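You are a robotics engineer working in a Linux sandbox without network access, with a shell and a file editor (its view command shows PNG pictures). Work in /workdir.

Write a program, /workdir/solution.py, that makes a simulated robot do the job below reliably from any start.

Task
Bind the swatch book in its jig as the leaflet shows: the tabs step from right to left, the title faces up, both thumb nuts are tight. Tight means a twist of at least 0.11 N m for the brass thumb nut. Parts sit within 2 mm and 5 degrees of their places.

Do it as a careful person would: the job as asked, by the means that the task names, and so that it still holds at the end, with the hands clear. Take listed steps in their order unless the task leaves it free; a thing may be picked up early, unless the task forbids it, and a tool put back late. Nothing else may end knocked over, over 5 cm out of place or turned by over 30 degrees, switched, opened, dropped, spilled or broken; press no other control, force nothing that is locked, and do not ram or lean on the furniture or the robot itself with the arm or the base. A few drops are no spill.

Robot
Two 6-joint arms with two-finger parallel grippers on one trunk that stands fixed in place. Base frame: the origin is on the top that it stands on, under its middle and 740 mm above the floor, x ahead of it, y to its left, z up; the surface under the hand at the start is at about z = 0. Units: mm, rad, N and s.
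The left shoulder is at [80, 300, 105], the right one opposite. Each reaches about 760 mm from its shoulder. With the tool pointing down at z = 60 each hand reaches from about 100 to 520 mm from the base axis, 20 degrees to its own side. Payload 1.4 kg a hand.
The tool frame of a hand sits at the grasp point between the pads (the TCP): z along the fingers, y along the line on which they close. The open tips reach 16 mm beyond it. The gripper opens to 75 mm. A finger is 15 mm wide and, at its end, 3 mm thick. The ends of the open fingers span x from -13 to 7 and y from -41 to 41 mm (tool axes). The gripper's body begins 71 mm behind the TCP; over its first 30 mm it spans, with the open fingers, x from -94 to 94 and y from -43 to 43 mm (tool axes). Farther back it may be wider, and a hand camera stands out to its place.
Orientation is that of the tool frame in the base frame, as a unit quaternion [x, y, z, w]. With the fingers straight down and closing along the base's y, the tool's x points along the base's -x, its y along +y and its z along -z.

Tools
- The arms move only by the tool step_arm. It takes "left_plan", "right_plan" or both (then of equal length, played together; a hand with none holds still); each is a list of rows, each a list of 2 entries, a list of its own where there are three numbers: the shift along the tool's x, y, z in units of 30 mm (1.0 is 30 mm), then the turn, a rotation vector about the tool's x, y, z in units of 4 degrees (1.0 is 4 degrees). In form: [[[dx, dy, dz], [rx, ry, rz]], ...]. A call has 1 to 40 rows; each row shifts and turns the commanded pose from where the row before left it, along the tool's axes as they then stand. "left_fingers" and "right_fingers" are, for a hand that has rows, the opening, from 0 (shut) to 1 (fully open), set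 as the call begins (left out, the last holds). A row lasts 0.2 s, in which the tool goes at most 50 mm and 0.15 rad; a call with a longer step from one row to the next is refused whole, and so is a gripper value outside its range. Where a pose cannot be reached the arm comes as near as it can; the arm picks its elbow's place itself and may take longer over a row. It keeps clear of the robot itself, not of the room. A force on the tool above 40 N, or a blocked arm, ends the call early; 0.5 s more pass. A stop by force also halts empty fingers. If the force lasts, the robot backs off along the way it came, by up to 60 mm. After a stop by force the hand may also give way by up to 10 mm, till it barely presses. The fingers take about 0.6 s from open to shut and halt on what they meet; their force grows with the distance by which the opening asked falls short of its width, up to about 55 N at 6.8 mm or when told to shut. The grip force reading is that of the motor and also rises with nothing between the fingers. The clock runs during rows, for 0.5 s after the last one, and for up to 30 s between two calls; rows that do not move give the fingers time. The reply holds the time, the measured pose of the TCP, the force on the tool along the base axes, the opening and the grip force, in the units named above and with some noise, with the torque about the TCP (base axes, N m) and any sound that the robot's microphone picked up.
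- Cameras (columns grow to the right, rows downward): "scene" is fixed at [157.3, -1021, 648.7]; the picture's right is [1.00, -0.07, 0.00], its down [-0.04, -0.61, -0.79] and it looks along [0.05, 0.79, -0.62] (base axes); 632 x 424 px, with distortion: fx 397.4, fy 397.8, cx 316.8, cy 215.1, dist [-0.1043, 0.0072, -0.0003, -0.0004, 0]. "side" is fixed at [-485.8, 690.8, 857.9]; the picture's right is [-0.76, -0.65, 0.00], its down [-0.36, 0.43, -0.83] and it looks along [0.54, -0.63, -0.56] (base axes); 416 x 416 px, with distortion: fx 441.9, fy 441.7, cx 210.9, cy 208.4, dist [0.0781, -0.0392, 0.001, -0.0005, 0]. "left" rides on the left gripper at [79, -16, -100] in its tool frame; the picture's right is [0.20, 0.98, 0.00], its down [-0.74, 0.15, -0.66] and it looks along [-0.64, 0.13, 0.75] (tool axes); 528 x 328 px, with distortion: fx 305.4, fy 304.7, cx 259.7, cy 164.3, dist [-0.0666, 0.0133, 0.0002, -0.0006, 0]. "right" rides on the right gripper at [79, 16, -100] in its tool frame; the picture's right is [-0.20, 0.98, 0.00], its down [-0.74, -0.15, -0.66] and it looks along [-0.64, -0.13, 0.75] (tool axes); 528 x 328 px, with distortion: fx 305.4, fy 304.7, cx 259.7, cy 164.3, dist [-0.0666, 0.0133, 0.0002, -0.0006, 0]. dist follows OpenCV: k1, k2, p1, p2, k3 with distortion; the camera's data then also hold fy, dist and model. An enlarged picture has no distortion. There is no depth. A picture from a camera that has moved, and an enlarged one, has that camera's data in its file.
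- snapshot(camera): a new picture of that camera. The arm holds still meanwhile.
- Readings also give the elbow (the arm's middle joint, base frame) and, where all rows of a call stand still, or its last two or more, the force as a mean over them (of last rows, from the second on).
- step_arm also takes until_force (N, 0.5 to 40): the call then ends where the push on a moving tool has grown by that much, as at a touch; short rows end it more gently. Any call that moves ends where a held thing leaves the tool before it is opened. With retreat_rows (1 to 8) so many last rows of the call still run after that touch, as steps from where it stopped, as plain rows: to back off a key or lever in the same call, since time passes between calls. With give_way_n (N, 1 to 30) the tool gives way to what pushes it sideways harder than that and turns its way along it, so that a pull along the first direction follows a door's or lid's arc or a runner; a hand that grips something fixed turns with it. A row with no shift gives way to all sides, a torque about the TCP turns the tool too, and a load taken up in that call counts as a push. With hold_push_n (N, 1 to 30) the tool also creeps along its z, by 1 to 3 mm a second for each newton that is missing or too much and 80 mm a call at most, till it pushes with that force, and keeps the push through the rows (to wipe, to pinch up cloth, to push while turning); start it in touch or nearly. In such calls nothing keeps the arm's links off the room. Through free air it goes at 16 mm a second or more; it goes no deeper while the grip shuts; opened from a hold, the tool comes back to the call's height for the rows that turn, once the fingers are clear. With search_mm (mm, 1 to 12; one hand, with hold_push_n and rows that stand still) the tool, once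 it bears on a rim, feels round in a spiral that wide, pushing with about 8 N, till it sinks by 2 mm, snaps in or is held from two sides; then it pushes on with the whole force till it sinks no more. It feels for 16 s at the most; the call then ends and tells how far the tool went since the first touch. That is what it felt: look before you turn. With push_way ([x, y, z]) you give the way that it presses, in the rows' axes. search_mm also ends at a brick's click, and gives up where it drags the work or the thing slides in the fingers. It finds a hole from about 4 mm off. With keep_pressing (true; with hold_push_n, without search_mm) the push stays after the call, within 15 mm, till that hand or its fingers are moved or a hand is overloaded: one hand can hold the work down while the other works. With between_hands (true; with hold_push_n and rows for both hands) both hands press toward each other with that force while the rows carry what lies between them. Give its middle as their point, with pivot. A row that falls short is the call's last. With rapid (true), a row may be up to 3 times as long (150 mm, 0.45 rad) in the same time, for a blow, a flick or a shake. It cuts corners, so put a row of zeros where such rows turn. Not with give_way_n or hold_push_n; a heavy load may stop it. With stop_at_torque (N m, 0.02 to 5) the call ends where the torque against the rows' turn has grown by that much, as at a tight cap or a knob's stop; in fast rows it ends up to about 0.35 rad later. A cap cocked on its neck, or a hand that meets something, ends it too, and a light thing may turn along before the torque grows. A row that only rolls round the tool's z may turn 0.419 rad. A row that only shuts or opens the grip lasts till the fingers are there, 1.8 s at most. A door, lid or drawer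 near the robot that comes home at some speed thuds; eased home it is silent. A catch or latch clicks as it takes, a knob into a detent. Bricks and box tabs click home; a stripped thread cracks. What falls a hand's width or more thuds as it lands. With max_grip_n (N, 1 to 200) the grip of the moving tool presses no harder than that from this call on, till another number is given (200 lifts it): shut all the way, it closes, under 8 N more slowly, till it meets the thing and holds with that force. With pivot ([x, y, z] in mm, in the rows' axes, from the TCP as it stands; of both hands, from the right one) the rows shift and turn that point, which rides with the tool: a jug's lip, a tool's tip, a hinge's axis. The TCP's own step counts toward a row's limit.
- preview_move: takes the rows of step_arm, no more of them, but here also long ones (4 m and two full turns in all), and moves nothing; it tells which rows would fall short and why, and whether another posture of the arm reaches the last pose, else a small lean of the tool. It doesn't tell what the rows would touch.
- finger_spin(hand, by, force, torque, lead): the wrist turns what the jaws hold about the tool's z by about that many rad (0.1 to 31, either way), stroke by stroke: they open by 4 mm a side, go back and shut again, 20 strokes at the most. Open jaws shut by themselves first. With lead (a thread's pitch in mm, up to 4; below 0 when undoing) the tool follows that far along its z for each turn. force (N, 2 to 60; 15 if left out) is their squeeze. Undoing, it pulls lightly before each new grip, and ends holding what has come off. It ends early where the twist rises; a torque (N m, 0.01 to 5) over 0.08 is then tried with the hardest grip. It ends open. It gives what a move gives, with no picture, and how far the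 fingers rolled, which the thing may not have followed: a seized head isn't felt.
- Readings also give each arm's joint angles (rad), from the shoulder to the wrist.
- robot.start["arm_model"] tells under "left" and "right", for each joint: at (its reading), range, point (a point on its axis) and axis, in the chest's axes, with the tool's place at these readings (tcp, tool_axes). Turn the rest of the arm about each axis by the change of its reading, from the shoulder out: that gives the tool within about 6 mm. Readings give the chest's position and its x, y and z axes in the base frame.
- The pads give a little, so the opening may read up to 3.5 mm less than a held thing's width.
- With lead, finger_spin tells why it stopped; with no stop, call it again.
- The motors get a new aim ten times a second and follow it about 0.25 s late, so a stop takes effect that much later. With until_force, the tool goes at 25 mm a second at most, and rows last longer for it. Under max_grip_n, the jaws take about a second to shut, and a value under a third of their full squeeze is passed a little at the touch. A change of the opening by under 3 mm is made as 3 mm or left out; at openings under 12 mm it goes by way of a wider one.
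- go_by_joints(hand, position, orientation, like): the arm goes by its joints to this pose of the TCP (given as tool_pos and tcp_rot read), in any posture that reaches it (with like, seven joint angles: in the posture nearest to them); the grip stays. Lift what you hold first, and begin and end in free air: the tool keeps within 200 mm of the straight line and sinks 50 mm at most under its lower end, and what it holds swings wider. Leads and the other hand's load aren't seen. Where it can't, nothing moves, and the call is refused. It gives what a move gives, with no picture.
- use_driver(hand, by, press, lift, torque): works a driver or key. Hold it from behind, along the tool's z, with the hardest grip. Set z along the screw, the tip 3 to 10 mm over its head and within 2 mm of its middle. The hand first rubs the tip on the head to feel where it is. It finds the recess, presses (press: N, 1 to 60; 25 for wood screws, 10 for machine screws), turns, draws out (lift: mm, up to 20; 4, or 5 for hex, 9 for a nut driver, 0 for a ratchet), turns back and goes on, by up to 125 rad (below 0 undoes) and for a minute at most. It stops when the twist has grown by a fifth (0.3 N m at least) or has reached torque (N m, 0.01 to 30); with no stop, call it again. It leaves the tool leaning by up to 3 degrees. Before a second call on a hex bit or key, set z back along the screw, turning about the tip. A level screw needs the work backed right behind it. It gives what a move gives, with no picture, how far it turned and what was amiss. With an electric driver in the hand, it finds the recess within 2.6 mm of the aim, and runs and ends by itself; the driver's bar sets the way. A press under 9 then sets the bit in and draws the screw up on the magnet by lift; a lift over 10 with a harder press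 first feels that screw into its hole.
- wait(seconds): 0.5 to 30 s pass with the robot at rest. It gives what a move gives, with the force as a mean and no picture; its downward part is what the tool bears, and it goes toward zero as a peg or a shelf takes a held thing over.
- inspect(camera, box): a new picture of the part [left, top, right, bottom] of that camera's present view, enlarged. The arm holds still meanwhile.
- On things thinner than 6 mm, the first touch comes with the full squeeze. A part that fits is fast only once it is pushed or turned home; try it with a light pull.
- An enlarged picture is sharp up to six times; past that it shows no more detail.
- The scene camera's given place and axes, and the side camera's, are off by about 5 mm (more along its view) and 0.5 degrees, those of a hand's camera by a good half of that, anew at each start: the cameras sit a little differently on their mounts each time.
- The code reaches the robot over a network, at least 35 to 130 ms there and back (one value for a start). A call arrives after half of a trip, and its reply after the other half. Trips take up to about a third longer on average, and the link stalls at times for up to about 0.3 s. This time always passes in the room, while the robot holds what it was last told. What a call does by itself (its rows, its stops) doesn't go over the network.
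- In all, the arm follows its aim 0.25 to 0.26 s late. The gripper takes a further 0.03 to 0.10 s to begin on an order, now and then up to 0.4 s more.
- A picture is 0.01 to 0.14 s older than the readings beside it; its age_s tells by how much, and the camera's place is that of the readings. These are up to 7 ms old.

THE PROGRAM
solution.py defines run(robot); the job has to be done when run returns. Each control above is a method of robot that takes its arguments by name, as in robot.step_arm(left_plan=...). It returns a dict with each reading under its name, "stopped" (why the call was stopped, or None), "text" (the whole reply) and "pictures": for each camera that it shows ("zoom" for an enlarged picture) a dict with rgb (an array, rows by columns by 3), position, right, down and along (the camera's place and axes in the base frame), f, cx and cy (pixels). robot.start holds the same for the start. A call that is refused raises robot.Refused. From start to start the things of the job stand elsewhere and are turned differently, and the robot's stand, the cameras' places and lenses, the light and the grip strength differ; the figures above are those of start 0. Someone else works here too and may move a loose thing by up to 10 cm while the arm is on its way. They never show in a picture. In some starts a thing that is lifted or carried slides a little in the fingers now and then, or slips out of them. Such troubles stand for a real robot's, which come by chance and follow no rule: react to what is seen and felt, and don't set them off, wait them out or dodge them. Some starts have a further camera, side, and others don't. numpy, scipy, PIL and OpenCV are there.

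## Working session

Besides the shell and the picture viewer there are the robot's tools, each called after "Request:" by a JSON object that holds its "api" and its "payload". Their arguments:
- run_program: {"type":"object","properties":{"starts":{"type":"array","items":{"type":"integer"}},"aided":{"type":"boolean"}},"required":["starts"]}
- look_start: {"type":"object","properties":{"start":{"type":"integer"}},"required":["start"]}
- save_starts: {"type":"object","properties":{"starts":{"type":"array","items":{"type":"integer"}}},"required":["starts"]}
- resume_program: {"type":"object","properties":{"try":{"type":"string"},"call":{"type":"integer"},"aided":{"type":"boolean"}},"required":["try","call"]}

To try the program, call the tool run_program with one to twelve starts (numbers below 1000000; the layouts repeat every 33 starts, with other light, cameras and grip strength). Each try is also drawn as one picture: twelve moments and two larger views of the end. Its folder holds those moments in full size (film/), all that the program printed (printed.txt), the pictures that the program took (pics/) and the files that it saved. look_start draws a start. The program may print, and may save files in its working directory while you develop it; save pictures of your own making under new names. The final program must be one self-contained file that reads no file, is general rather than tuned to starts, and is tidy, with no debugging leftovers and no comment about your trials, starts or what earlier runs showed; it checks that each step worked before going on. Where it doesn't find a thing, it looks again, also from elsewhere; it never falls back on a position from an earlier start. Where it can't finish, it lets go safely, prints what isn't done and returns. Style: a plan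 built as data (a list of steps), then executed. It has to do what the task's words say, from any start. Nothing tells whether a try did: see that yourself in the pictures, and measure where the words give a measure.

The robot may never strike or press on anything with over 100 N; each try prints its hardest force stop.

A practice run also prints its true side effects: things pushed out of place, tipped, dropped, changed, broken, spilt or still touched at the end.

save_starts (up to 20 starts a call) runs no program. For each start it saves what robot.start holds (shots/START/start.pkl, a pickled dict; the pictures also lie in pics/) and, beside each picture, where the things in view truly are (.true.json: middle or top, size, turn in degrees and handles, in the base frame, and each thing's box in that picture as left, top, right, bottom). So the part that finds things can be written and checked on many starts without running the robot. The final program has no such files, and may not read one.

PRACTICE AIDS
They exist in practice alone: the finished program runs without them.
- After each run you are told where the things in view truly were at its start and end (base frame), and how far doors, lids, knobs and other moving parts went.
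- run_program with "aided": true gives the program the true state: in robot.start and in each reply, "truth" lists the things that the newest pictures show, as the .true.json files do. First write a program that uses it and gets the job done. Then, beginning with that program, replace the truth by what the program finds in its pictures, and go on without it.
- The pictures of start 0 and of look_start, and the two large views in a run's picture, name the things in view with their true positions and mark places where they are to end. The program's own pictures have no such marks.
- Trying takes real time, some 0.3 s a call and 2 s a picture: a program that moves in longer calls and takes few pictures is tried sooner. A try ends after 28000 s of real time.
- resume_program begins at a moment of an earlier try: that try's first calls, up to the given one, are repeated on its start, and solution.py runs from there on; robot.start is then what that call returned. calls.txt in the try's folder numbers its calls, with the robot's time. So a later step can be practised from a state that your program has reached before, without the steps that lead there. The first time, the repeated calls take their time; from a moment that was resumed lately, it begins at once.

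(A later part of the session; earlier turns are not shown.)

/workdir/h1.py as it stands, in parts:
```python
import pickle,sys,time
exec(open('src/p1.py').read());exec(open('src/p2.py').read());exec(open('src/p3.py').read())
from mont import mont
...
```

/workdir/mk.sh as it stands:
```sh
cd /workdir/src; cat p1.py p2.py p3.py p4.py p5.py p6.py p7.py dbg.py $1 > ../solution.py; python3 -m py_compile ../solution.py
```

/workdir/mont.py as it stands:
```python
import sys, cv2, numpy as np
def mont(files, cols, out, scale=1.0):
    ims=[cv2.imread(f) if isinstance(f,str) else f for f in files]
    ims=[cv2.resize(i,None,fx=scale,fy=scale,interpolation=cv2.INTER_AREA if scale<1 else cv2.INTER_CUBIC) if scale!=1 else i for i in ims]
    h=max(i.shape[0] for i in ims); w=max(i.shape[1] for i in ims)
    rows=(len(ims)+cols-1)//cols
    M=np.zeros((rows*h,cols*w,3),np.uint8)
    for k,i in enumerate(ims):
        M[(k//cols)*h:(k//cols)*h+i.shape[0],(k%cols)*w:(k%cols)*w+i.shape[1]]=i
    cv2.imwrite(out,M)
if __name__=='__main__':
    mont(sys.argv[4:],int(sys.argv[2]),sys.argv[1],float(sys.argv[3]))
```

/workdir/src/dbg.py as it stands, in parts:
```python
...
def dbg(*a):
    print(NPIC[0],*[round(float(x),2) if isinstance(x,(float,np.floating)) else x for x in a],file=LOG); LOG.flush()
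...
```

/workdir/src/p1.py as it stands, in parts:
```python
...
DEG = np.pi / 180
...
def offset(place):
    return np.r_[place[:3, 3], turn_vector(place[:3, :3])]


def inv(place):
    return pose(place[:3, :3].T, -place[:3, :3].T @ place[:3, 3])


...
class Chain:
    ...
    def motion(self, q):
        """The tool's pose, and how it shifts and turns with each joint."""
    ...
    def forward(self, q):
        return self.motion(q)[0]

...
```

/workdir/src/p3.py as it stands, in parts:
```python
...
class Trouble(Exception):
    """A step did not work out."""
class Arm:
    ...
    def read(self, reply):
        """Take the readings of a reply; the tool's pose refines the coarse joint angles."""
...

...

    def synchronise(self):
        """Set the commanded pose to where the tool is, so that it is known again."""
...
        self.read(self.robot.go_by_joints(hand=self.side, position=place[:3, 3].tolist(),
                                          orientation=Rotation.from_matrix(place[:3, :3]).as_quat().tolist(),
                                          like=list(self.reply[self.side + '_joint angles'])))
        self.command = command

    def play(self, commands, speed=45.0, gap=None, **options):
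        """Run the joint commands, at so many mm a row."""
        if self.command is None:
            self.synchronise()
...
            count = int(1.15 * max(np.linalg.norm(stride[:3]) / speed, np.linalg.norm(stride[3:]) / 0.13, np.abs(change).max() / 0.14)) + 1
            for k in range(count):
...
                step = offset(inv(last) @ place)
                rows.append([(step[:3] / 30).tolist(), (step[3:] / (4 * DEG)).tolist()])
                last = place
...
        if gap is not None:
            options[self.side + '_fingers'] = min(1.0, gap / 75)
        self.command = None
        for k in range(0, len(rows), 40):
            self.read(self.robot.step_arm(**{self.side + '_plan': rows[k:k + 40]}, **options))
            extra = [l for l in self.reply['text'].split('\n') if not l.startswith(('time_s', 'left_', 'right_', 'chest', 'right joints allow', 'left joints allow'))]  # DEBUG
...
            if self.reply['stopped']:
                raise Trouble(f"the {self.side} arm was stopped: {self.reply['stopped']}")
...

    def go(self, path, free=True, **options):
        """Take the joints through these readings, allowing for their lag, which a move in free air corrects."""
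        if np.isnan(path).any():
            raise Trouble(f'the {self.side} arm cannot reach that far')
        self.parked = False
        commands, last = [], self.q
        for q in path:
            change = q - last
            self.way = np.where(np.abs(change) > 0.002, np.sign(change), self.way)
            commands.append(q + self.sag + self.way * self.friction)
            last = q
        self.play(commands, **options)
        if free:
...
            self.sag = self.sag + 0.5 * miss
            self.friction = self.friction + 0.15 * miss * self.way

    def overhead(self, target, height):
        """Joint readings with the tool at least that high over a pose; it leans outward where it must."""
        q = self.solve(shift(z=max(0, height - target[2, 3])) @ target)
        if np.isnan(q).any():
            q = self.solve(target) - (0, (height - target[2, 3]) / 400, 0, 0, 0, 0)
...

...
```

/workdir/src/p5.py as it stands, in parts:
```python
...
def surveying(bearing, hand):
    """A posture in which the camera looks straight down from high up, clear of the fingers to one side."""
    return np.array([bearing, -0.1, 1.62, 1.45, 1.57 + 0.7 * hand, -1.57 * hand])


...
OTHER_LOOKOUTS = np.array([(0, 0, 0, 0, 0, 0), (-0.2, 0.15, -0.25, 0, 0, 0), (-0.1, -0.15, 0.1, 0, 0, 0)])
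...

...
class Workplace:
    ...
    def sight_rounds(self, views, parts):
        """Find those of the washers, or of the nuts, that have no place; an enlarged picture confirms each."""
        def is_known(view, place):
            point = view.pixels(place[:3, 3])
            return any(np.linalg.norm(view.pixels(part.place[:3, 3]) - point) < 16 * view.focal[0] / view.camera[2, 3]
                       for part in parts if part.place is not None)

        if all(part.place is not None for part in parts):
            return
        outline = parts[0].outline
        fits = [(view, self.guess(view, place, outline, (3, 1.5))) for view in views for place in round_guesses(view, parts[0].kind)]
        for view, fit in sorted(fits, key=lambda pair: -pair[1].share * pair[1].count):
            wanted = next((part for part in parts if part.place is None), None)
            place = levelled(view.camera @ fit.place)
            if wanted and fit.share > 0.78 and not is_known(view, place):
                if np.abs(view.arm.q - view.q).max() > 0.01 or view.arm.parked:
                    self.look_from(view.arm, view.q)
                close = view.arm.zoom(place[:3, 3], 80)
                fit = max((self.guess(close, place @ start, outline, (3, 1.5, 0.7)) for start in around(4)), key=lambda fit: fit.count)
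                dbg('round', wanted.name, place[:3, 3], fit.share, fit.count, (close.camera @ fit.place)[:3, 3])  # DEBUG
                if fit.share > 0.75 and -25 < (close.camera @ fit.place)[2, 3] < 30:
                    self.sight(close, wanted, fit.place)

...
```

```bash
cd /workdir; cat src/p7.py src/dbg.py src/e9.py src/e10.py
```

```text
# ---------------------------------------------------------------- handling the parts

POST_TOP = POSTS[0, 2]


class Binder(Workplace):
    """Brings the parts to the jig. While a part is in the hand, grip is the tool's pose in the part's frame."""

    def __init__(self, robot, parts):
        super().__init__(robot, parts)
        self.arm = self.part = self.grip = None
        self.stack = []

    def look_at(self, part, place):
        return self.arm.zoom(place[:3, 3], 62) if part.round else self.arm.look()

    def pick(self, part, route):
        arm = self.arm = route.arm
        self.engage(arm)

        def over(height):
            return shift(z=height) @ stance(arm, part, part.place) @ route.grip

        self.map.loosen(part, (1, 1, 0.1, 0.001, 0.001, 0.01))
        arm.travel(over(45), gap=part.size[1] + 18)
        view = arm.zoom(part.place[:3, 3], 90) if part.round else arm.look()
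        if not self.track(view, part, 5, 0.75):
            part.place = None
            if part.round:
                self.sight_rounds([arm.look()], [other for other in self.parts if other.kind == part.kind])
            else:
                self.sight_oblongs(view)
            raise Trouble(f'the {part.name} is not where it was')
        for _ in range(3):
            arm.settle(over(10))
            if not self.track(self.look_at(part, part.place), part, 2, 0.7):
                raise Trouble(f'the {part.name} is not clear to see')
            if apart(arm.tool, over(10)) < 1.5:
                break
        on_table = part.place[2, 3] < 3
        depth = -3.5 if part.kind == 'nut' else 1.5 if on_table else 1.0 if part.kind == 'board' else -0.7
        arm.sink(over(-depth), give=3)
        dbg('  down', (inv(over(0)) @ arm.tool)[:3, 3], arm.reply[arm.side + '_ft_force'], part.place[:3, 3])  # DEBUG
        grip = inv(stance(arm, part, part.place)) @ arm.tool
        grip = pose(route.grip[:3, :3], grip[:3, 3] * (1, 0, 1))
        arm.grip(0, 5)
        dbg('  gap', arm.gap)  # DEBUG
        if abs(arm.gap - part.size[1] + 1.3) > 2.2:
            arm.grip(part.size[1] + 18)
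            raise Trouble(f'the fingers missed the {part.name}')
        self.part, self.grip = part, grip
        arm.go([arm.overhead(arm.tool, arm.tool[2, 3] + 25)], speed=12)

    @property
    def held(self):
        """The pose in the room of the part in the hand."""
        return self.arm.tool @ inv(self.grip)

    def check_hold(self):
        """See how the part sits in the fingers. Gives the view, with the part masked."""
        arm, part = self.arm, self.part
        if arm.gap < part.size[1] - 5:
            raise Trouble(f'the {part.name} has left the fingers')
        view = self.look_at(part, self.held)
        expected, doubt = inv(self.grip @ arm.mount), variances(2, 0.5, 1.5, 0.02, 0.06, 0.02)
        fit = fit_outline(view, expected, part.outline, (1.5, 0.7, 0.5), doubt)
        if fit.share < 0.8:
            starts = [expected @ nudge([x, 0, z, 0, tilt, 0]) for x in (-6, -3, 0, 3, 6) for z in (-2, 0, 2) for tilt in (-0.15, 0, 0.15)]
            fit = max((fit_outline(view, expected, part.outline, (3, 1.5, 0.7), 4 * doubt, start) for start in starts),
                      key=lambda fit: fit.count - 0.1 * surprise(fit))
        dbg('  hold', fit.change * D6, '%.2f' % fit.share, fit.count, arm.gap)  # DEBUG
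        pic('hold', view, [(fit.place, part.outline, G_)])  # DEBUG
        if fit.share < 0.65:
            raise Trouble(f'the {part.name} does not show in the fingers')
        self.grip = inv(arm.mount @ fit.place)
        return self.without_part(view)

    def without_part(self, view):
        view.hide([carry(inv(self.grip @ self.arm.mount), solid) for solid in self.part.solids()], 0.8)
        return view

    def let_go(self):
        """Open the fingers and lift them off the part, which stays where it is."""
        arm, part = self.arm, self.part
        self.map.put(part, self.held, (3, 3, 3, 0.04, 0.04, 0.04))
        arm.grip(part.size[1] + 10, 4)
        self.part = None
        arm.go([arm.overhead(arm.tool, arm.tool[2, 3] + 30)], speed=12)

    def set_down(self, spot):
        arm, part = self.arm, self.part
        self.check_hold()
        target = stance(arm, part, spot) @ self.grip
        arm.travel(shift(z=18) @ target)
        arm.sink(shift(z=-12) @ target)
        dbg('  set', (inv(target) @ arm.tool)[:3, 3], arm.reply[arm.side + '_ft_force'])  # DEBUG
        self.let_go()
        self.map.put(part, levelled(part.place, 0), (4, 4, 0.3, 0.003, 0.003, 0.04))

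    def seat_pose(self, seat, height):
        """The tool's pose that holds the part over its seat, with its underside at that height."""
        return stance(self.arm, self.part, self.jig.place @ levelled(seat, height)) @ self.grip

    def misalignment(self, seat):
        """How far the holes of the part in the hand are from the axes of their posts."""
        holes = np.zeros((1, 3)) if self.part.round else HOLES
        return (carry(inv(self.jig.place) @ self.held, holes) - carry(seat, holes))[:, :2]

    def see_jig(self, step, least):
        view = self.check_hold()
        if self.part.round:
            return self.track(self.without_part(self.arm.look()), self.jig, step, least)
        return self.track(view, self.jig, step, least)

    def align(self, seat):
        """Hold the part just over the posts, in line with them."""
        arm = self.arm
        arm.travel(self.seat_pose(seat @ shift(y=0 if self.part.round else -42), POST_TOP + 14))
        if not self.see_jig(4, 0.72):
            self.map.loosen(arm, [0.008] * 6 + [2, 2, 2])
            if not self.see_jig(7, 0.7):
                raise Trouble('the jig is not clear to see')
        for count in range(12):
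            arm.settle(self.seat_pose(seat, POST_TOP + 3))
            allowed = 0.6 + 0.04 * count
            dbg('  settle', self.misalignment(seat).ravel(), self.held[2, 3])  # DEBUG
            if np.linalg.norm(self.misalignment(seat), axis=1).max() < allowed + 0.2:
                self.see_jig(2, 0.62)
                dbg('  seen', self.misalignment(seat).ravel(), self.held[2, 3])  # DEBUG
                if np.linalg.norm(self.misalignment(seat), axis=1).max() < allowed:
                    return

    def lower(self, height, give=4.0):
        """Lower the part straight till its underside is at that height; tell if it got there."""
        return self.arm.sink(shift(z=height - self.held[2, 3]) @ self.arm.tool, give)

    def thread(self, seat):
        """Bring a board or a washer down over the posts and leave it on the stack."""
        arm, part = self.arm, self.part
        for _ in range(5):
            self.align(seat)
            if self.lower(POST_TOP - 6):
                self.check_hold()
                if self.held[2, 3] < POST_TOP - 3 and lean_of(self.held) < 3 * DEG:
                    break
            arm.go([arm.solve(shift(z=14) @ arm.tool)], speed=6, free=False)
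        else:
            raise Trouble(f'the {part.name} does not go over the posts')
        tips = min(0, carry(self.grip, [(6, 0, FINGER_END), (-7, 0, FINGER_END)])[:, 2].min())
        height = seat[2, 3] - tips + 2
        self.lower(height, give=8)
        dbg('  rel', self.misalignment(seat).ravel(), self.held[2, 3] - height, arm.reply[arm.side + '_ft_force'])  # DEBUG
        if self.held[2, 3] > height + 4:
            raise Trouble(f'the {part.name} sticks on the posts')
        self.let_go()
        self.check_seated(part, seat)

    def check_seated(self, part, seat):
        part.loose = False
        self.map.put(part, self.jig.place @ seat, (1, 1, 1, 0.01, 0.01, 0.01))
        seen = self.track(self.look_at(part, part.place), part, 1.5, 0.6)
        dbg('  seated', seen, offset(inv(self.jig.place @ seat) @ part.place) * D6)  # DEBUG
        if part.kind == 'board':
            self.stack.append((part.tab, seat[2, 3]))
            self.jig.outline = jig_outline(seat[2, 3] + BOARD[2], [entry for entry in self.stack if entry[0] is not None])

    def bring(self, step):
        """Get a part into the hand that can take it to its seat, by way of the table where that is needed."""
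        part = step.part
        for _ in range(4):
            if part.place is None or self.jig.place is None:
                self.survey()
                if part.place is None or self.jig.place is None:
                    raise Trouble(f'the {part.name if part.place is None else "jig"} is not to be seen')
            seat = self.jig.place @ step.seat
            route = plan_route(self.arms, part, [seat, levelled(seat, POST_TOP), levelled(seat @ shift(y=0 if part.round else -42), POST_TOP)], *self.free_spots(part))
            dbg('route', part.name, offset(part.place) * D6, route.arm.side, offset(route.grip @ inv(FINGERS_DOWN)) * D6, None if route.spot is None else offset(route.spot)[[0, 1, 5]] * D6[[0, 1, 5]], 't', route.arm.reply['time_s'])  # DEBUG
            self.pick(part, route)
            if route.spot is None:
                return
            self.set_down(route.spot)
        raise Trouble(f'the {part.name} cannot be brought to the jig')


import pickle, time
np.set_printoptions(precision=2,suppress=True,linewidth=200)
D6=np.array([1,1,1,1/DEG,1/DEG,1/DEG])
G_,R_=(0,255,0),(0,0,255)
LOG=open('log.txt','w'); NPIC=[0]
def dbg(*a):
    print(NPIC[0],*[round(float(x),2) if isinstance(x,(float,np.floating)) else x for x in a],file=LOG); LOG.flush()
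def pic(name,view,items,s=1.5):
    im=cv2.resize(view.image[...,::-1].astype(np.uint8),None,fx=s,fy=s,interpolation=cv2.INTER_CUBIC)
    for place,outline,c in items:
        uv=view.project(carry(place,outline(inv(place)[:3,3])[:,:3]))
        for u in uv[view.shows(uv)]: cv2.circle(im,tuple(np.round(((u+.5)*s-.5)*16).astype(int)),14,c,-1,cv2.LINE_AA,4)
    cv2.imwrite('d%03d_%s.jpg'%(NPIC[0],name.replace(' ','')),im); NPIC[0]+=1
Step = namedtuple('Step', 'part action seat')
NAMES='black purple blue teal green yellow orange red white'.split()
def run(robot):
    boards=[Thing(n,'board',BOARD,board_outline(67-16.75*i),67-16.75*i) for i,n in enumerate(NAMES)]+[Thing('brown','board',BOARD,board_outline(None))]
    plan=[Step(b,'thread',shift(0,6,11+3*k)) for k,b in enumerate(boards)]
    plan+=[Step(Thing('washer%d'%k,'washer',WASHER,washer_outline),'thread',shift(*POSTS[k,:2],41)) for k in range(2)]
    plan+=[Step(Thing('nut%d'%k,'nut',NUT,nut_outline),'screw',shift(*POSTS[k,:2],45)) for k in range(2)]
    W=Binder(robot,[s.part for s in plan])
    dbg([a.find_mount(a.first_view) for a in W.arms])
    W.survey()
    dbg([t.name for t in W.things if t.place is None])
    pickle.dump(([(v.arm.side,v.q,v.image.astype(np.uint8),v.hidden) for v in W.views],robot.start),open('sv.pkl','wb'))
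    for s in plan[:12]:
        W.bring(s); W.thread(s.seat)
Step = namedtuple('Step', 'part action seat')
NAMES='black purple blue teal green yellow orange red white'.split()
def run(robot):
    boards=[Thing(n,'board',BOARD,board_outline(67-16.75*i),67-16.75*i) for i,n in enumerate(NAMES)]+[Thing('brown','board',BOARD,board_outline(None))]
    plan=[Step(b,'thread',shift(0,6,11+3*k)) for k,b in enumerate(boards)]
    plan+=[Step(Thing('washer%d'%k,'washer',WASHER,washer_outline),'thread',shift(*POSTS[k,:2],41)) for k in range(2)]
    plan+=[Step(Thing('nut%d'%k,'nut',NUT,nut_outline),'screw',shift(*POSTS[k,:2],45)) for k in range(2)]
    st=pickle.load(open('/workdir/shots/0/start.pkl','rb')); print(list(robot.start))
    now=robot.start; robot.start=st
    W=Binder(robot,[s.part for s in plan])
    for a in W.arms: a.find_mount(a.first_view); a.read(now)
    W.arms[1].parked=True
    for b,s in zip(boards,plan): b.loose=False; W.stack.append((b.tab,s.seat[2,3]))
    W.jig.outline=jig_outline(41,W.stack[:-1])
    W.map.put(W.jig,shift(264,-220,0,-np.pi/2),(.1,.1,.1,.001,.001,.001))
    A=W.arms[0]
    for k,p in enumerate((surveying(1.0,1),surveying(1.4,1))):
        W.look_from(A,p); v=A.look()
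        f=W.map.measure(v,W.jig,(8,4,2,1),[shift(x,y) for x in range(-40,41,8) for y in range(-40,41,8)]); print(f.share,f.count); 
        if f.share>.7: W.map.learn(v,W.jig,f)
    W.survey()
    for s in plan[10:12]:
        W.bring(s); W.thread(s.seat)
    s=plan[12]; W.bring(s); W.align(s.seat); A=W.arm
    dbg(W.lower(44),W.held[:3,3]); W.check_hold()
    for k in range(3):
        r=robot.finger_spin(hand=A.side,by=[3,25,25][k],force=20,torque=0.15,lead=0.8); A.read(r); dbg(r['stopped'],r['text'].split('left_tool')[0],r['fingers rolled'],W.held[:3,3],A.gap)
        if k==0: dbg(r['text'])
        pic('s',A.zoom(W.held[:3,3],80),[])
```

```bash
cd /workdir; python3 - <<'E'
import re
p=open('src/p3.py').read()
old=p[p.index("    def synchronise(self):"):p.index("    def go(self, path")]
new='''    def within_limits(self, q, margin=0.02):
        return np.clip(q, self.chain.limits[0] + margin, self.chain.limits[1] - margin)

    def synchronise(self):
        """Set the commanded pose to where the tool is, so that it is known again."""
        command = self.within_limits(self.q + self.sag)
        place = self.chain.forward(command)
        self.read(self.robot.go_by_joints(hand=self.side, position=place[:3, 3].tolist(),
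                                          orientation=Rotation.from_matrix(place[:3, :3]).as_quat().tolist(),
                                          like=list(self.reply[self.side + '_joint angles'])))
        self.command = command

    def play(self, commands, speed=45.0, gap=None, **options):
        """Run the joint commands, at so many mm a row."""
        if self.command is None:
            self.synchronise()
        rows, command, last = [], self.command, self.chain.forward(self.command)
        for goal in map(self.within_limits, commands):
            change = goal - command
            stride = np.abs(self.chain.motion(command + change / 2)[1] @ change)
            count = int(1.15 * max(np.linalg.norm(stride[:3]) / speed, np.linalg.norm(stride[3:]) / 0.13, np.abs(change).max() / 0.14)) + 1
            for k in range(count):
                place = self.chain.forward(command + change * (k + 1) / count)
                step = offset(inv(last) @ place)
                rows.append([(step[:3] / 30).tolist(), (step[3:] / (4 * DEG)).tolist()])
                last = place
            command = goal
        if gap is not None:
            options[self.side + '_fingers'] = min(1.0, gap / 75)
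        self.command = None
        for k in range(0, len(rows), 40):
            self.read(self.robot.step_arm(**{self.side + '_plan': rows[k:k + 40]}, **options))
            extra = [l for l in self.reply['text'].split('\\n') if not l.startswith(('time_s', 'left_', 'right_', 'chest', 'right joints allow', 'left joints allow'))]  # DEBUG
            if extra: dbg('TEXT', self.side, extra, self.q, command)  # DEBUG
            if self.reply['stopped']:
                raise Trouble(f"the {self.side} arm was stopped: {self.reply['stopped']}")
            if 'out of reach' in self.reply['text']:
                raise Trouble(f'the {self.side} arm fell short')
        if np.abs(self.q - command).max() > 0.15:
            dbg('ASTRAY', self.side, self.q, command, len(rows))  # DEBUG
            raise Trouble(f'the {self.side} arm did not follow')
        self.command = command

'''
p=p.replace(old,new)
p=p.replace("""            miss = np.clip(last - self.q, -0.02, 0.02) * (np.abs(change) > 0.008)
""","""            miss = np.clip(last - self.q, -0.02, 0.02) * (np.abs(change) > 0.008) * (self.command == commands[-1])
""")
p=p.replace("return np.clip(q, self.chain.limits[0] + 0.04, self.chain.limits[1] - 0.04)","return self.within_limits(q, 0.06)")
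open('src/p3.py','w').write(p)
p=open('src/p5.py').read()
p=p.replace("np.array([bearing, -0.1, 1.6, 1.5, 1.57","np.array([bearing, -0.1, 1.62, 1.45, 1.57")
p=p.replace("TUCKED = np.array([0.0, 1.55, 1.5, 1.57, 0.0])","TUCKED = np.array([0.0, 1.55, 1.45, 1.57, 0.0])").replace("PARKED = np.array([-0.7, -0.3, 1.9, 1.5, 1.57, 0.0])","PARKED = np.array([-0.7, -0.3, 1.9, 1.45, 1.57, 0.0])")
p=p.replace("fit.share > 0.75 and -10 < (close.camera @ fit.place)[2, 3] < 25","fit.share > 0.75 and -25 < (close.camera @ fit.place)[2, 3] < 30")
open('src/p5.py','w').write(p)
E
sh mk.sh e10.py; cat runs/016_start0/log.txt | head -60
```

```text
0 round nut0 [ 511.63 -354.69   -6.03] 0.95 53 [ 509.65 -353.3    -1.08]
0 round nut1 [517.88 -98.6  -11.38] 0.88 49 [519.6  -96.37 -16.76]
0 TEXT right ['right hand out of reach, approached as far as the arm can: row 14 (row 14: joint 4 at its end (1 is at the shoulder); short by 12.0 mm and 0.105 rad)'] [ 0.57 -0.1   1.61  1.53  1.73 -0.31] [ 0.49 -0.05  1.54  1.57  0.85  1.57]
0 ASTRAY right [ 0.57 -0.1   1.61  1.53  1.73 -0.31] [ 0.49 -0.05  1.54  1.57  0.85  1.57] 32
0 round nut1 [530.05 -92.65 -11.55] 0.0 0 [530.05 -92.65 -11.55]
0 TEXT right ['right hand out of reach, approached as far as the arm can: row 1 (row 1: joint 4 at its end (1 is at the shoulder); short by 27.0 mm and 0.105 rad)'] [ 0.57 -0.1   1.61  1.53  1.72 -0.3 ] [ 0.13 -0.11  1.56  1.48  0.83  1.62]
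0 ASTRAY right [ 0.57 -0.1   1.61  1.53  1.72 -0.3 ] [ 0.13 -0.11  1.56  1.48  0.83  1.62] 4
0 round nut1 [530.8  -92.44  -5.59] 0.0 0 [530.8  -92.44  -5.59]
0 TEXT right ["right hand out of reach, approached as far as the arm can: row 12 (row 12: the arm can't take that pose from this posture; short by 19.0 mm and 0.052 rad)"] [ 0.43  0.6   0.3   1.44  1.43 -0.99] [-0.73 -0.31  1.91  1.47  1.52  0.05]
0 ASTRAY right [ 0.43  0.6   0.3   1.44  1.43 -0.99] [-0.73 -0.31  1.91  1.47  1.52  0.05] 13
0 round nut1 [ 526.43 -334.4   -22.19] 0.88 49 [ 525.07 -335.05  -21.9 ]
0 round nut1 [518.92 -90.89 -35.06] 0.88 49 [514.85 -89.47 -30.94]
0 TEXT right ['right hand out of reach, approached as far as the arm can: row 11 (row 11: joint 6 at its end (1 is at the shoulder); short by 3.0 mm and 0.07 rad)'] [ 0.56 -0.1   1.64  0.65  1.51 -2.03] [ 1.   -0.13  1.63  1.54  2.29 -1.56]
0 ASTRAY right [ 0.56 -0.1   1.64  0.65  1.51 -2.03] [ 1.   -0.13  1.63  1.54  2.29 -1.56] 30
0 round nut1 [ 514.37 -100.92   -8.2 ] 0.61 34 [517.75 -99.15  -3.46]
0 ASTRAY right [-0.08  0.5   1.57  1.09  0.88  0.25] [-0.73 -0.33  1.91  1.55  1.6   0.07] 30
0 round nut1 [ 522.55 -345.39  -27.79] 0.64 36 [ 529.28 -364.75  -40.05]
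0 round nut1 [522.11 -92.51 -22.54] 0.88 49 [524.65 -88.14 -20.52]
0 round nut1 [523.03 -83.63 -20.04] 0.95 53 [523.53 -85.43 -19.54]
0 TEXT right ['right hand out of reach, approached as far as the arm can: row 6 (row 6: joint 4 at its end (1 is at the shoulder); short by 32.0 mm and 0.087 rad)'] [0.06 1.14 0.33 1.46 0.49 0.3 ] [ 0.14 -0.14  1.62  1.57  0.84  1.64]
0 ASTRAY right [0.06 1.14 0.33 1.46 0.49 0.3 ] [ 0.14 -0.14  1.62  1.57  0.84  1.64] 30
0 round nut1 [ 687.   -272.5    -9.95] 0.0 0 [ 687.   -272.5    -9.95]
0 TEXT right ['right hand out of reach, approached as far as the arm can: row 1 (row 1: joint 4 at its end (1 is at the shoulder); short by 19.0 mm and 0.087 rad)'] [0.06 1.15 0.32 1.48 0.49 0.3 ] [ 0.22 -0.16  1.65  1.56  2.32 -1.56]
0 TEXT right ['right hand out of reach, approached as far as the arm can: row 1 (row 1: joint 4 at its end (1 is at the shoulder); short by 5.0 mm and 0.07 rad)'] [0.06 1.15 0.31 1.5  0.49 0.28] [ 0.22 -0.16  1.65  1.56  2.32 -1.56]
0 ASTRAY right [0.06 1.15 0.31 1.5  0.49 0.28] [ 0.22 -0.16  1.65  1.56  2.32 -1.56] 41
0 round nut1 [ 661.67 -221.2     0.1 ] 0.33 5 [ 657.07 -218.09   -1.02]
0 TEXT right ['stops so far: 1, the hardest at 46 N', 'stopped in row 13 (right hand): the force on the tool passed its limit at 46 N (the readings are from after the stop); the commanded pose is now the measured one'] [ 0.03  0.83  1.5  -0.29  0.66  1.76] [ 0.62 -0.17  1.66  1.57  2.34 -1.57]
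```

Request:
{"api": "resume_program", "payload": {"try": "013_start0", "call": 337}}

```text
start 0: the program ran to its end; ended at 1035 s after 165 calls; force stops 0; side effects: none; picture: runs/017_start0/film.png
truly, at the start (base frame, mm): black swatch board middle [169.0, -523.0, 14.0], turned -177.0 degrees; purple swatch board middle [241.0, 141.0, 14.0], turned 169.0 degrees; blue swatch board middle [349.0, -447.0, 14.0], turned 2.0 degrees; teal swatch board middle [415.0, 94.0, 14.0], turned -10.0 degrees; green swatch board middle [169.0, -437.0, 14.0], turned -179.0 degrees; yellow swatch board middle [257.0, 226.0, 14.0], turned 171.0 degrees; orange swatch board middle [350.0, -533.0, 14.0], turned -1.0 degrees; red swatch board middle [221.0, 45.0, 14.0], turned -13.0 degrees; white swatch board middle [171.0, -621.0, 14.0], turned 0.0 degrees; brown front cover middle [433.0, 184.0, 14.0], turned -13.0 degrees; silver washer middle [350.0, 25.0, 14.0], turned -101.0 degrees; silver washer middle [301.0, -613.0, 14.0], turned -89.0 degrees; brass thumb nut middle [517.0, -100.0, 6.0], turned -174.0 degrees; brass thumb nut middle [510.0, -355.0, 6.0], turned -109.0 degrees; back cover middle [264.0, -220.0, 30.0], turned -90.0 degrees; slatted rest middle [328.0, 118.0, 6.0], turned -101.0 degrees
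truly, at the end (base frame, mm): black swatch board middle [264.0, -219.0, 12.0], turned -90.0 degrees; purple swatch board middle [264.0, -219.0, 15.0], turned -90.0 degrees; blue swatch board middle [265.0, -220.0, 18.0], turned -90.0 degrees; teal swatch board middle [264.0, -220.0, 21.0], turned -90.0 degrees; green swatch board middle [265.0, -219.0, 24.0], turned -91.0 degrees; yellow swatch board middle [265.0, -219.0, 27.0], turned -91.0 degrees; orange swatch board middle [265.0, -219.0, 30.0], turned -91.0 degrees; red swatch board middle [264.0, -219.0, 33.0], turned -90.0 degrees; white swatch board middle [264.0, -219.0, 36.0], turned -90.0 degrees; brown front cover middle [270.0, -221.0, 39.0], turned -90.0 degrees; silver washer middle [281.0, -260.0, 42.0], turned -133.0 degrees; silver washer middle [280.0, -180.0, 42.0], turned -8.0 degrees; brass thumb nut middle [517.0, -100.0, 6.0], turned -174.0 degrees; brass thumb nut middle [280.0, -180.0, 55.0], turned -175.0 degrees; back cover middle [264.0, -220.0, 30.0], turned -90.0 degrees; green furniture middle [220.0, 675.0, 6.0], turned -2.0 degrees
['stopped', 'text', 'time_s', 'left_tool_pos', 'left_tcp_rot', 'left_ft_force', 'left_wrist_torque', 'left_finger_gap', 'left_grasp_force', 'left_joint angles', 'left_elbow', 'right_tool_pos', 'right_tcp_rot', 'right_ft_force', 'right_wrist_torque', 'right_finger_gap', 'right_grasp_force', 'right_joint angles', 'right_elbow', "right joints allow a turn about the tool's z of", 'chest position', 'chest axes', 'pictures', 'arm_model']
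0.9319148936170213 219
0.9333333333333333 168
```

```bash
cd /workdir; cat runs/017_start0/log.txt | cut -c1-330; ls runs/017_start0
```

```text
0 round nut0 [ 513.12 -355.49   -6.11] 0.96 54 [ 508.17 -355.3     4.21]
0 round nut1 [530.16 -94.16 -12.42] 0.84 47 [527.88 -91.51 -10.41]
0 round washer0 [ 300.62 -621.7    13.3 ] 1.0 60 [ 298.36 -620.94   16.14]
0 round washer1 [352.8   26.34   7.08] 1.0 60 [351.91  26.21   9.96]
0 route washer0 [ 299.65 -619.97   12.     -0.01    0.     -0.19] right [0. 0. 0. 0. 0. 0.] None t 712.1
0   track washer0 [-3.26 -5.18  2.76 -0.34 -0.71 -0.01] 1.00 60 s3 sd [4.28 4.02 4.64] [0.15 0.36 0.68] True
1   track washer0 [ 0.33 -0.65  0.48 -0.09  0.01  2.14] 1.00 60 s1 sd [1.01 1.05 1.14] [0.22 0.52 0.82] True
2   track washer0 [ 0.34 -0.16 -0.66 -0.    0.07 -2.56] 1.00 60 s1 sd [0.54 0.74 0.91] [0.13 0.27 0.41] True
3   track washer0 [ 0.06 -0.12 -0.14 -0.04  0.01 -0.21] 1.00 60 s0 sd [0.49 0.53 0.6 ] [0.12 0.25 0.38] True
4      sink 4.8 [ 0.52 -0.62  5.5 ] 0.7 [-1.2, -0.5, 3.7]
4      sink 2.2 [-0.55  0.04 -0.11] 0 [-0.7, 0.2, 3.1]
4   down [ 0.36 -0.42 -0.59] [-0.7, 0.2, 3.1] [ 297.5  -621.97   12.  ]
4   gap 20.0
4   hold [-0.16 -0.18  0.02  0.02  0.31  0.  ] 1.00 39 20.0
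5   track jig [ 1.08  3.66  0.59 -0.22 -0.17  0.2 ] 0.93 54 s2 sd [4.64 4.39 1.86] [0.23 0.19 0.91] True
6   settle [0.25 1.14] 53.37
6   settle [ 0.96 -0.99] 54.0
6   settle [-1.38  0.01] 53.95
6   settle [-0.85 -0.56] 53.96
6   settle [1.08 0.16] 54.12
6   settle [0.22 0.65] 55.14
6   hold [ 0.05 -0.02  0.08 -0.06 -0.01  0.  ] 1.00 39 20.0
7   track jig [ 0.66  0.88  0.35  0.01 -0.01 -0.22] 0.88 38 s7 sd [0.57 0.65 0.97] [0.23 0.17 0.84] True
8   seen [-0.31 -0.16] 54.97
8      sink 3.59 [-0.14 -0.07  4.68] 1.1 [0.9, 0.4, 2.3]
8      sink 1.87 [0.29 0.05 2.81] 2.03 [1.7, 0.2, 3.0]
8      sink 0.31 [ 1.13  0.09 -0.66] 1.06 [0.6, -0.6, 2.6]
8   hold [ 0.08 -0.02  0.1  -0.05 -0.12  0.  ] 1.00 39 20.0
9      sink 0.0 [-0.06  0.24  1.1 ] 1.1 [0.3, 0.1, 2.2]
9      sink 0.0 [-0.39  0.25 -0.17] 0.93 [0.5, -0.7, 2.2]
9   rel [-0.59  0.52] -0.17 [0.5, -0.7, 2.2]
9   track washer0 [-0.58  0.55 -2.06 -0.48  0.28  0.  ] 0.98 59 s4 sd [1.14 1.18 1.28] [0.11 0.32 0.53] True
10   seated True [-0.49  0.47 -1.27 -0.37  0.03 -0.  ]
10 route washer1 [350.53  27.9   11.94  -0.     0.01   0.07] right [0.  0.  0.9 0.  8.  0. ] None t 761.0
10   track washer1 [ 0.95  0.8   0.74  0.26 -0.03  0.29] 1.00 60 s0 sd [3.4  3.45 2.31] [0.41 0.3  0.77] True
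11   track washer1 [ 0.17 -1.09 -0.64  0.05  0.12  1.53] 1.00 60 s1 sd [1.04 1.01 1.23] [0.59 0.41 0.85] True
12   track washer1 [ 0.05 -0.25 -0.45  0.04  0.08  1.01] 1.00 60 s1 sd [0.75 0.64 0.97] [0.3  0.21 0.42] True
13      sink 8.77 [-0.04  0.36 10.08] 1.31 [1.0, 0.0, 3.4]
13      sink 4.08 [-2.68  3.62  4.5 ] 1.73 [-0.3, -0.7, 0.9]
13      sink 1.8 [-0.   -0.96 -1.25] 0 [1.0, 0.7, 1.8]
13   down [ 0.79 -0.64  0.44] [1.0, 0.7, 1.8] [351.    27.71  11.99]
13   gap 20.0
13   hold [ 0.43 -0.13 -0.19  0.02 -0.61 -0.  ] 1.00 39 20.0
14   track jig [ 1.35 -0.56 -0.54 -0.08 -0.14  0.51] 0.92 47 s2 sd [2.06 2.77 1.86] [0.1  0.16 0.23] True
15   settle [0.04 1.04] 54.03
15   settle [ 0.1  -0.58] 53.48
15   hold [ 0.15 -0.03  0.15 -0.01 -0.13  0.  ] 1.00 41 20.0
16   track jig [-0.47  0.69 -0.43  0.1  -0.07  0.24] 0.94 48 s8 sd [0.53 0.75 0.54] [0.1  0.15 0.16] True
17   seen [ 0.58 -1.36] 53.95
17   settle [-1.03 -0.18] 55.78
17   settle [0.35 0.99] 55.86
17   settle [1.   0.38] 55.96
17   settle [-0.3 -0.7] 54.82
17   hold [ 0.09 -0.02  0.1   0.02 -0.1  -0.  ] 1.00 40 20.0
18   track jig [ 0.06 -0.07 -0.2  -0.06 -0.03  0.05] 0.96 49 s1 sd [0.37 0.53 0.37] [0.09 0.14 0.15] True
19   seen [-0.31 -0.83] 55.04
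19   settle [-0.15  0.29] 56.28
19   hold [ 0.09 -0.02  0.08 -0.03 -0.    0.  ] 1.00 39 20.0
20   track jig [-0.29  0.2  -0.02  0.04  0.01  0.09] 0.94 44 s2 sd [0.34 0.49 0.33] [0.09 0.16 0.15] True
21   seen [-0.02  0.09] 56.39
21      sink 4.39 [ 0.39 -0.45  5.  ] 0.61 [0.7, -2.5, 3.1]
21      sink 2.0 [0.04 0.76 1.71] 0.32 [0.3, -1.6, 3.1]
21      sink 0.0 [ 0.4  -2.44 -0.83] 0 [-0.5, 2.2, 2.8]
21   hold [ 0.11 -0.02  0.11  0.02 -0.08 -0.  ] 0.92 36 20.0
22      sink 0.0 [-0.15 -0.12  0.38] 0.38 [0.1, 2.1, 2.6]
22   rel [2.62 0.24] 0.38 [0.1, 2.1, 2.6]
22   track washer1 [ 2.67  1.48  0.14 -0.09 -0.04 -0.04] 0.97 58 s7 sd [1.12 1.19 1.12] [0.05 0.39 0.48] True
23   seated True [ 2.2   1.11  0.05 -0.16 -0.02  0.  ]
23 route nut0 [ 506.41 -358.9     7.09    1.97  -12.48   -2.28] right [0.  0.  0.9 0.  8.  0. ] [142. -62.   0.] t 805.5
23   track nut0 [  2.03  -2.46  -9.55  -1.19   3.47 -11.68] 0.86 48 s8 sd [4.8  5.45 4.82] [0.32 0.13 0.81] True
24   track nut0 [ 0.99  1.16 -2.24 -0.06  2.15  0.66] 0.91 51 s7 sd [1.24 1.16 1.29] [0.27 0.08 0.39] True
25      sink 10.09 [-1.05 -0.48  8.28] 0 [-9.5, 0.2, -2.1]
25      sink 3.31 [0.9  0.26 5.52] 2.21 [3.3, -1.5, 3.1]
25      sink 2.21 [2.17 3.54 2.79] 2.79 [4.3, -1.1, 2.5]
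25      sink 0.29 [ 0.24  2.62 -0.27] 2.23 [6.4, -0.8, 5.2]
25   down [-0.35  2.63 -3.21] [6.4, -0.8, 5.2] [ 511.71 -359.63   -1.63]
25   gap 18.4
25   hold [-0.54  0.52  0.29 -0.39 -3.85 -0.  ] 0.96 27 18.4
26      sink 23.95 [ 6.87  4.98 25.02] 1.07 [-1.1, 0.7, 2.4]
26      sink 19.02 [-1.99  3.09 18.63] 0.68 [0.3, -0.6, 2.2]
26      sink 12.63 [-0.69 -1.23 13.7 ] 1.75 [1.3, -0.5, 5.1]
26      sink 7.7 [ 0.09 -1.61 13.09] 7.14 [-1.1, 0.6, 9.0]
26   set [ 1.24 -0.62 -1.37] [-1.1, 0.6, 9.0]
26 route nut0 [ 141.88  -63.61    0.     -0.     -0.   -109.01] right [0. 0. 0. 0. 0. 0.] None t 834.9
26   track nut0 [ 2.05  0.12 -3.19 -0.15 -0.42  0.67] 0.80 45 s3 sd [5.33 4.91 2.  ] [0.27 0.08 0.52] True
27   track nut0 [-1.76  0.11  0.05  0.06 -0.17  0.11] 0.82 46 s3 sd [1.04 0.71 0.83] [0.23 0.07 0.33] True
28   track nut0 [-0.49  0.48  0.01  0.15 -0.17  0.3 ] 0.80 45 s3 sd [0.57 0.38 0.48] [0.19 0.07 0.28] True
29      sink 2.82 [0.33 1.15 3.47] 0.65 [-0.1, -2.2, 7.2]
29      sink 0.97 [0.52 1.23 3.24] 2.92 [-0.6, -1.6, 8.5]
29      sink 0.74 [-0.52  1.78  3.49] 5.67 [0.5, -1.0, 7.9]
29   down [-1.51  1.08 -6.99] [0.5, -1.0, 7.9] [142.65 -62.28  -0.01]
29   gap 18.0
29   hold [ 0.87  0.72  0.75 -0.64 -3.29  0.1 ] 0.91 31 18.0
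30   track jig [-4.07  3.93  0.09  0.51  0.49 -0.06] 0.83 29 s4 sd [2.54 2.9  1.24] [0.28 0.22 0.89] True
31   settle [-2.21  0.84] 54.63
31   settle [-0.33  0.67] 55.92
31   hold [-0.28  0.09 -0.33 -0.18  0.51  0.04] 0.91 30 18.0
32   track jig [-0.26  2.56  0.84  0.34  0.1  -0.01] 0.89 31 s10 sd [0.72 0.82 1.  ] [0.26 0.22 0.84] True
33   seen [-0.27 -0.88] 54.75
33   settle [ 0.32 -0.42] 54.67
33   hold [-0.11  0.01 -0.11 -0.08  0.22  0.02] 0.94 31 18.0
34   track jig [ 0.19 -0.3  -0.26 -0.1  -0.04 -0.03] 0.88 29 s1 sd [0.48 0.53 0.89] [0.25 0.21 0.83] True
35   seen [ 0.21 -0.24] 54.77
35      sink 4.77 [1.08 0.34 5.02] 0.24 [0.1, -0.6, 2.3]
35      sink 2.01 [0.72 0.54 2.98] 1.21 [1.5, -1.2, 5.1]
35      sink 0.48 [0.74 0.57 2.78] 3.51 [4.0, -0.1, 7.9]
35      sink 0.28 [0.72 0.64 1.9 ] 5.13 [3.5, -0.5, 8.8]
35 False [ 280.57 -179.54   45.9 ]
35   hold [-0.26  0.01 -0.34 -0.14 -0.79  0.03] 0.91 30 18.0
36 the arm has no room for the strokes time_s: 900.6
 1.8 [ 275.84 -187.45   36.89] 20.4
36 time_s: 900.6
left_tool_pos: [182.1, 407.0, 166.6]
left_tcp_rot: [-0.342, 0.939, 0.017, 0.033]
left_ft_force: [4.3, 0.9, 2.8]
left_wrist_torque: [0.0, -0.06, 0.06]
left_finger_gap: 0.0
left_grasp_force: 39.9
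left_joint angles: [-0.707, -0.3, 0.0, 1.902, 1.466, 1.58, -0.009]
left_elbow: [15.7, 261.9, 357.0]
right_tool_pos: [281.3, -188.7, 56.5]
right_tcp_rot: [0.76, 0.649, -0.019, -0.003]
right_ft_force: [3.8, 2.4, 0.9]
right_wrist_torque: [-0.03, 0.05, 0.04]
right_finger_gap: 20.4
right_grasp_force: 16.1
right_joint angles: [0.312, -0.108, 0.0, 2.199, 1.087, 1.58, 2.04]
right_elbow: [52.1, -303.1, 367.1]
chest position: [-0.0, 0.0, 105.0]
chest axes: [[1.0, 0.0, 0.0], [0.0, 1.0, 0.0], [0.0, 0.0, 1.0]]
fingers rolled: 1.798
strokes: 5
stopped: the arm has no room for the strokes
37 None time_s: 970.2
 0.05 [ 267.03 -189.27   34.29] 74.4
38 None time_s: 1035.2
 0.05 [ 260.72 -191.96   18.53] 74.8
calls.txt
d000_washer0.jpg
d001_washer0.jpg
d002_washer0.jpg
d003_washer0.jpg
d004_hold.jpg
d005_jig.jpg
d006_hold.jpg
d007_jig.jpg
d008_hold.jpg
d009_washer0.jpg
d010_washer1.jpg
d011_washer1.jpg
d012_washer1.jpg
d013_hold.jpg
d014_jig.jpg
d015_hold.jpg
d016_jig.jpg
d017_hold.jpg
d018_jig.jpg
d019_hold.jpg
d020_jig.jpg
d021_hold.jpg
d022_washer1.jpg
d023_nut0.jpg
d024_nut0.jpg
d025_hold.jpg
d026_nut0.jpg
d027_nut0.jpg
d028_nut0.jpg
d029_hold.jpg
d030_jig.jpg
d031_hold.jpg
d032_jig.jpg
d033_hold.jpg
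d034_jig.jpg
d035_hold.jpg
d036_s.jpg
d037_s.jpg
d038_s.jpg
film
film.png
log.txt
pics
printed.txt
solution.py
```

```bash
cd /workdir; python3 mont.py m.png 3 0.66 runs/017_start0/d0{09,22,23,24,26,28,29,32,35,36,37,38}_*.jpg
```

```text
(no output)
```

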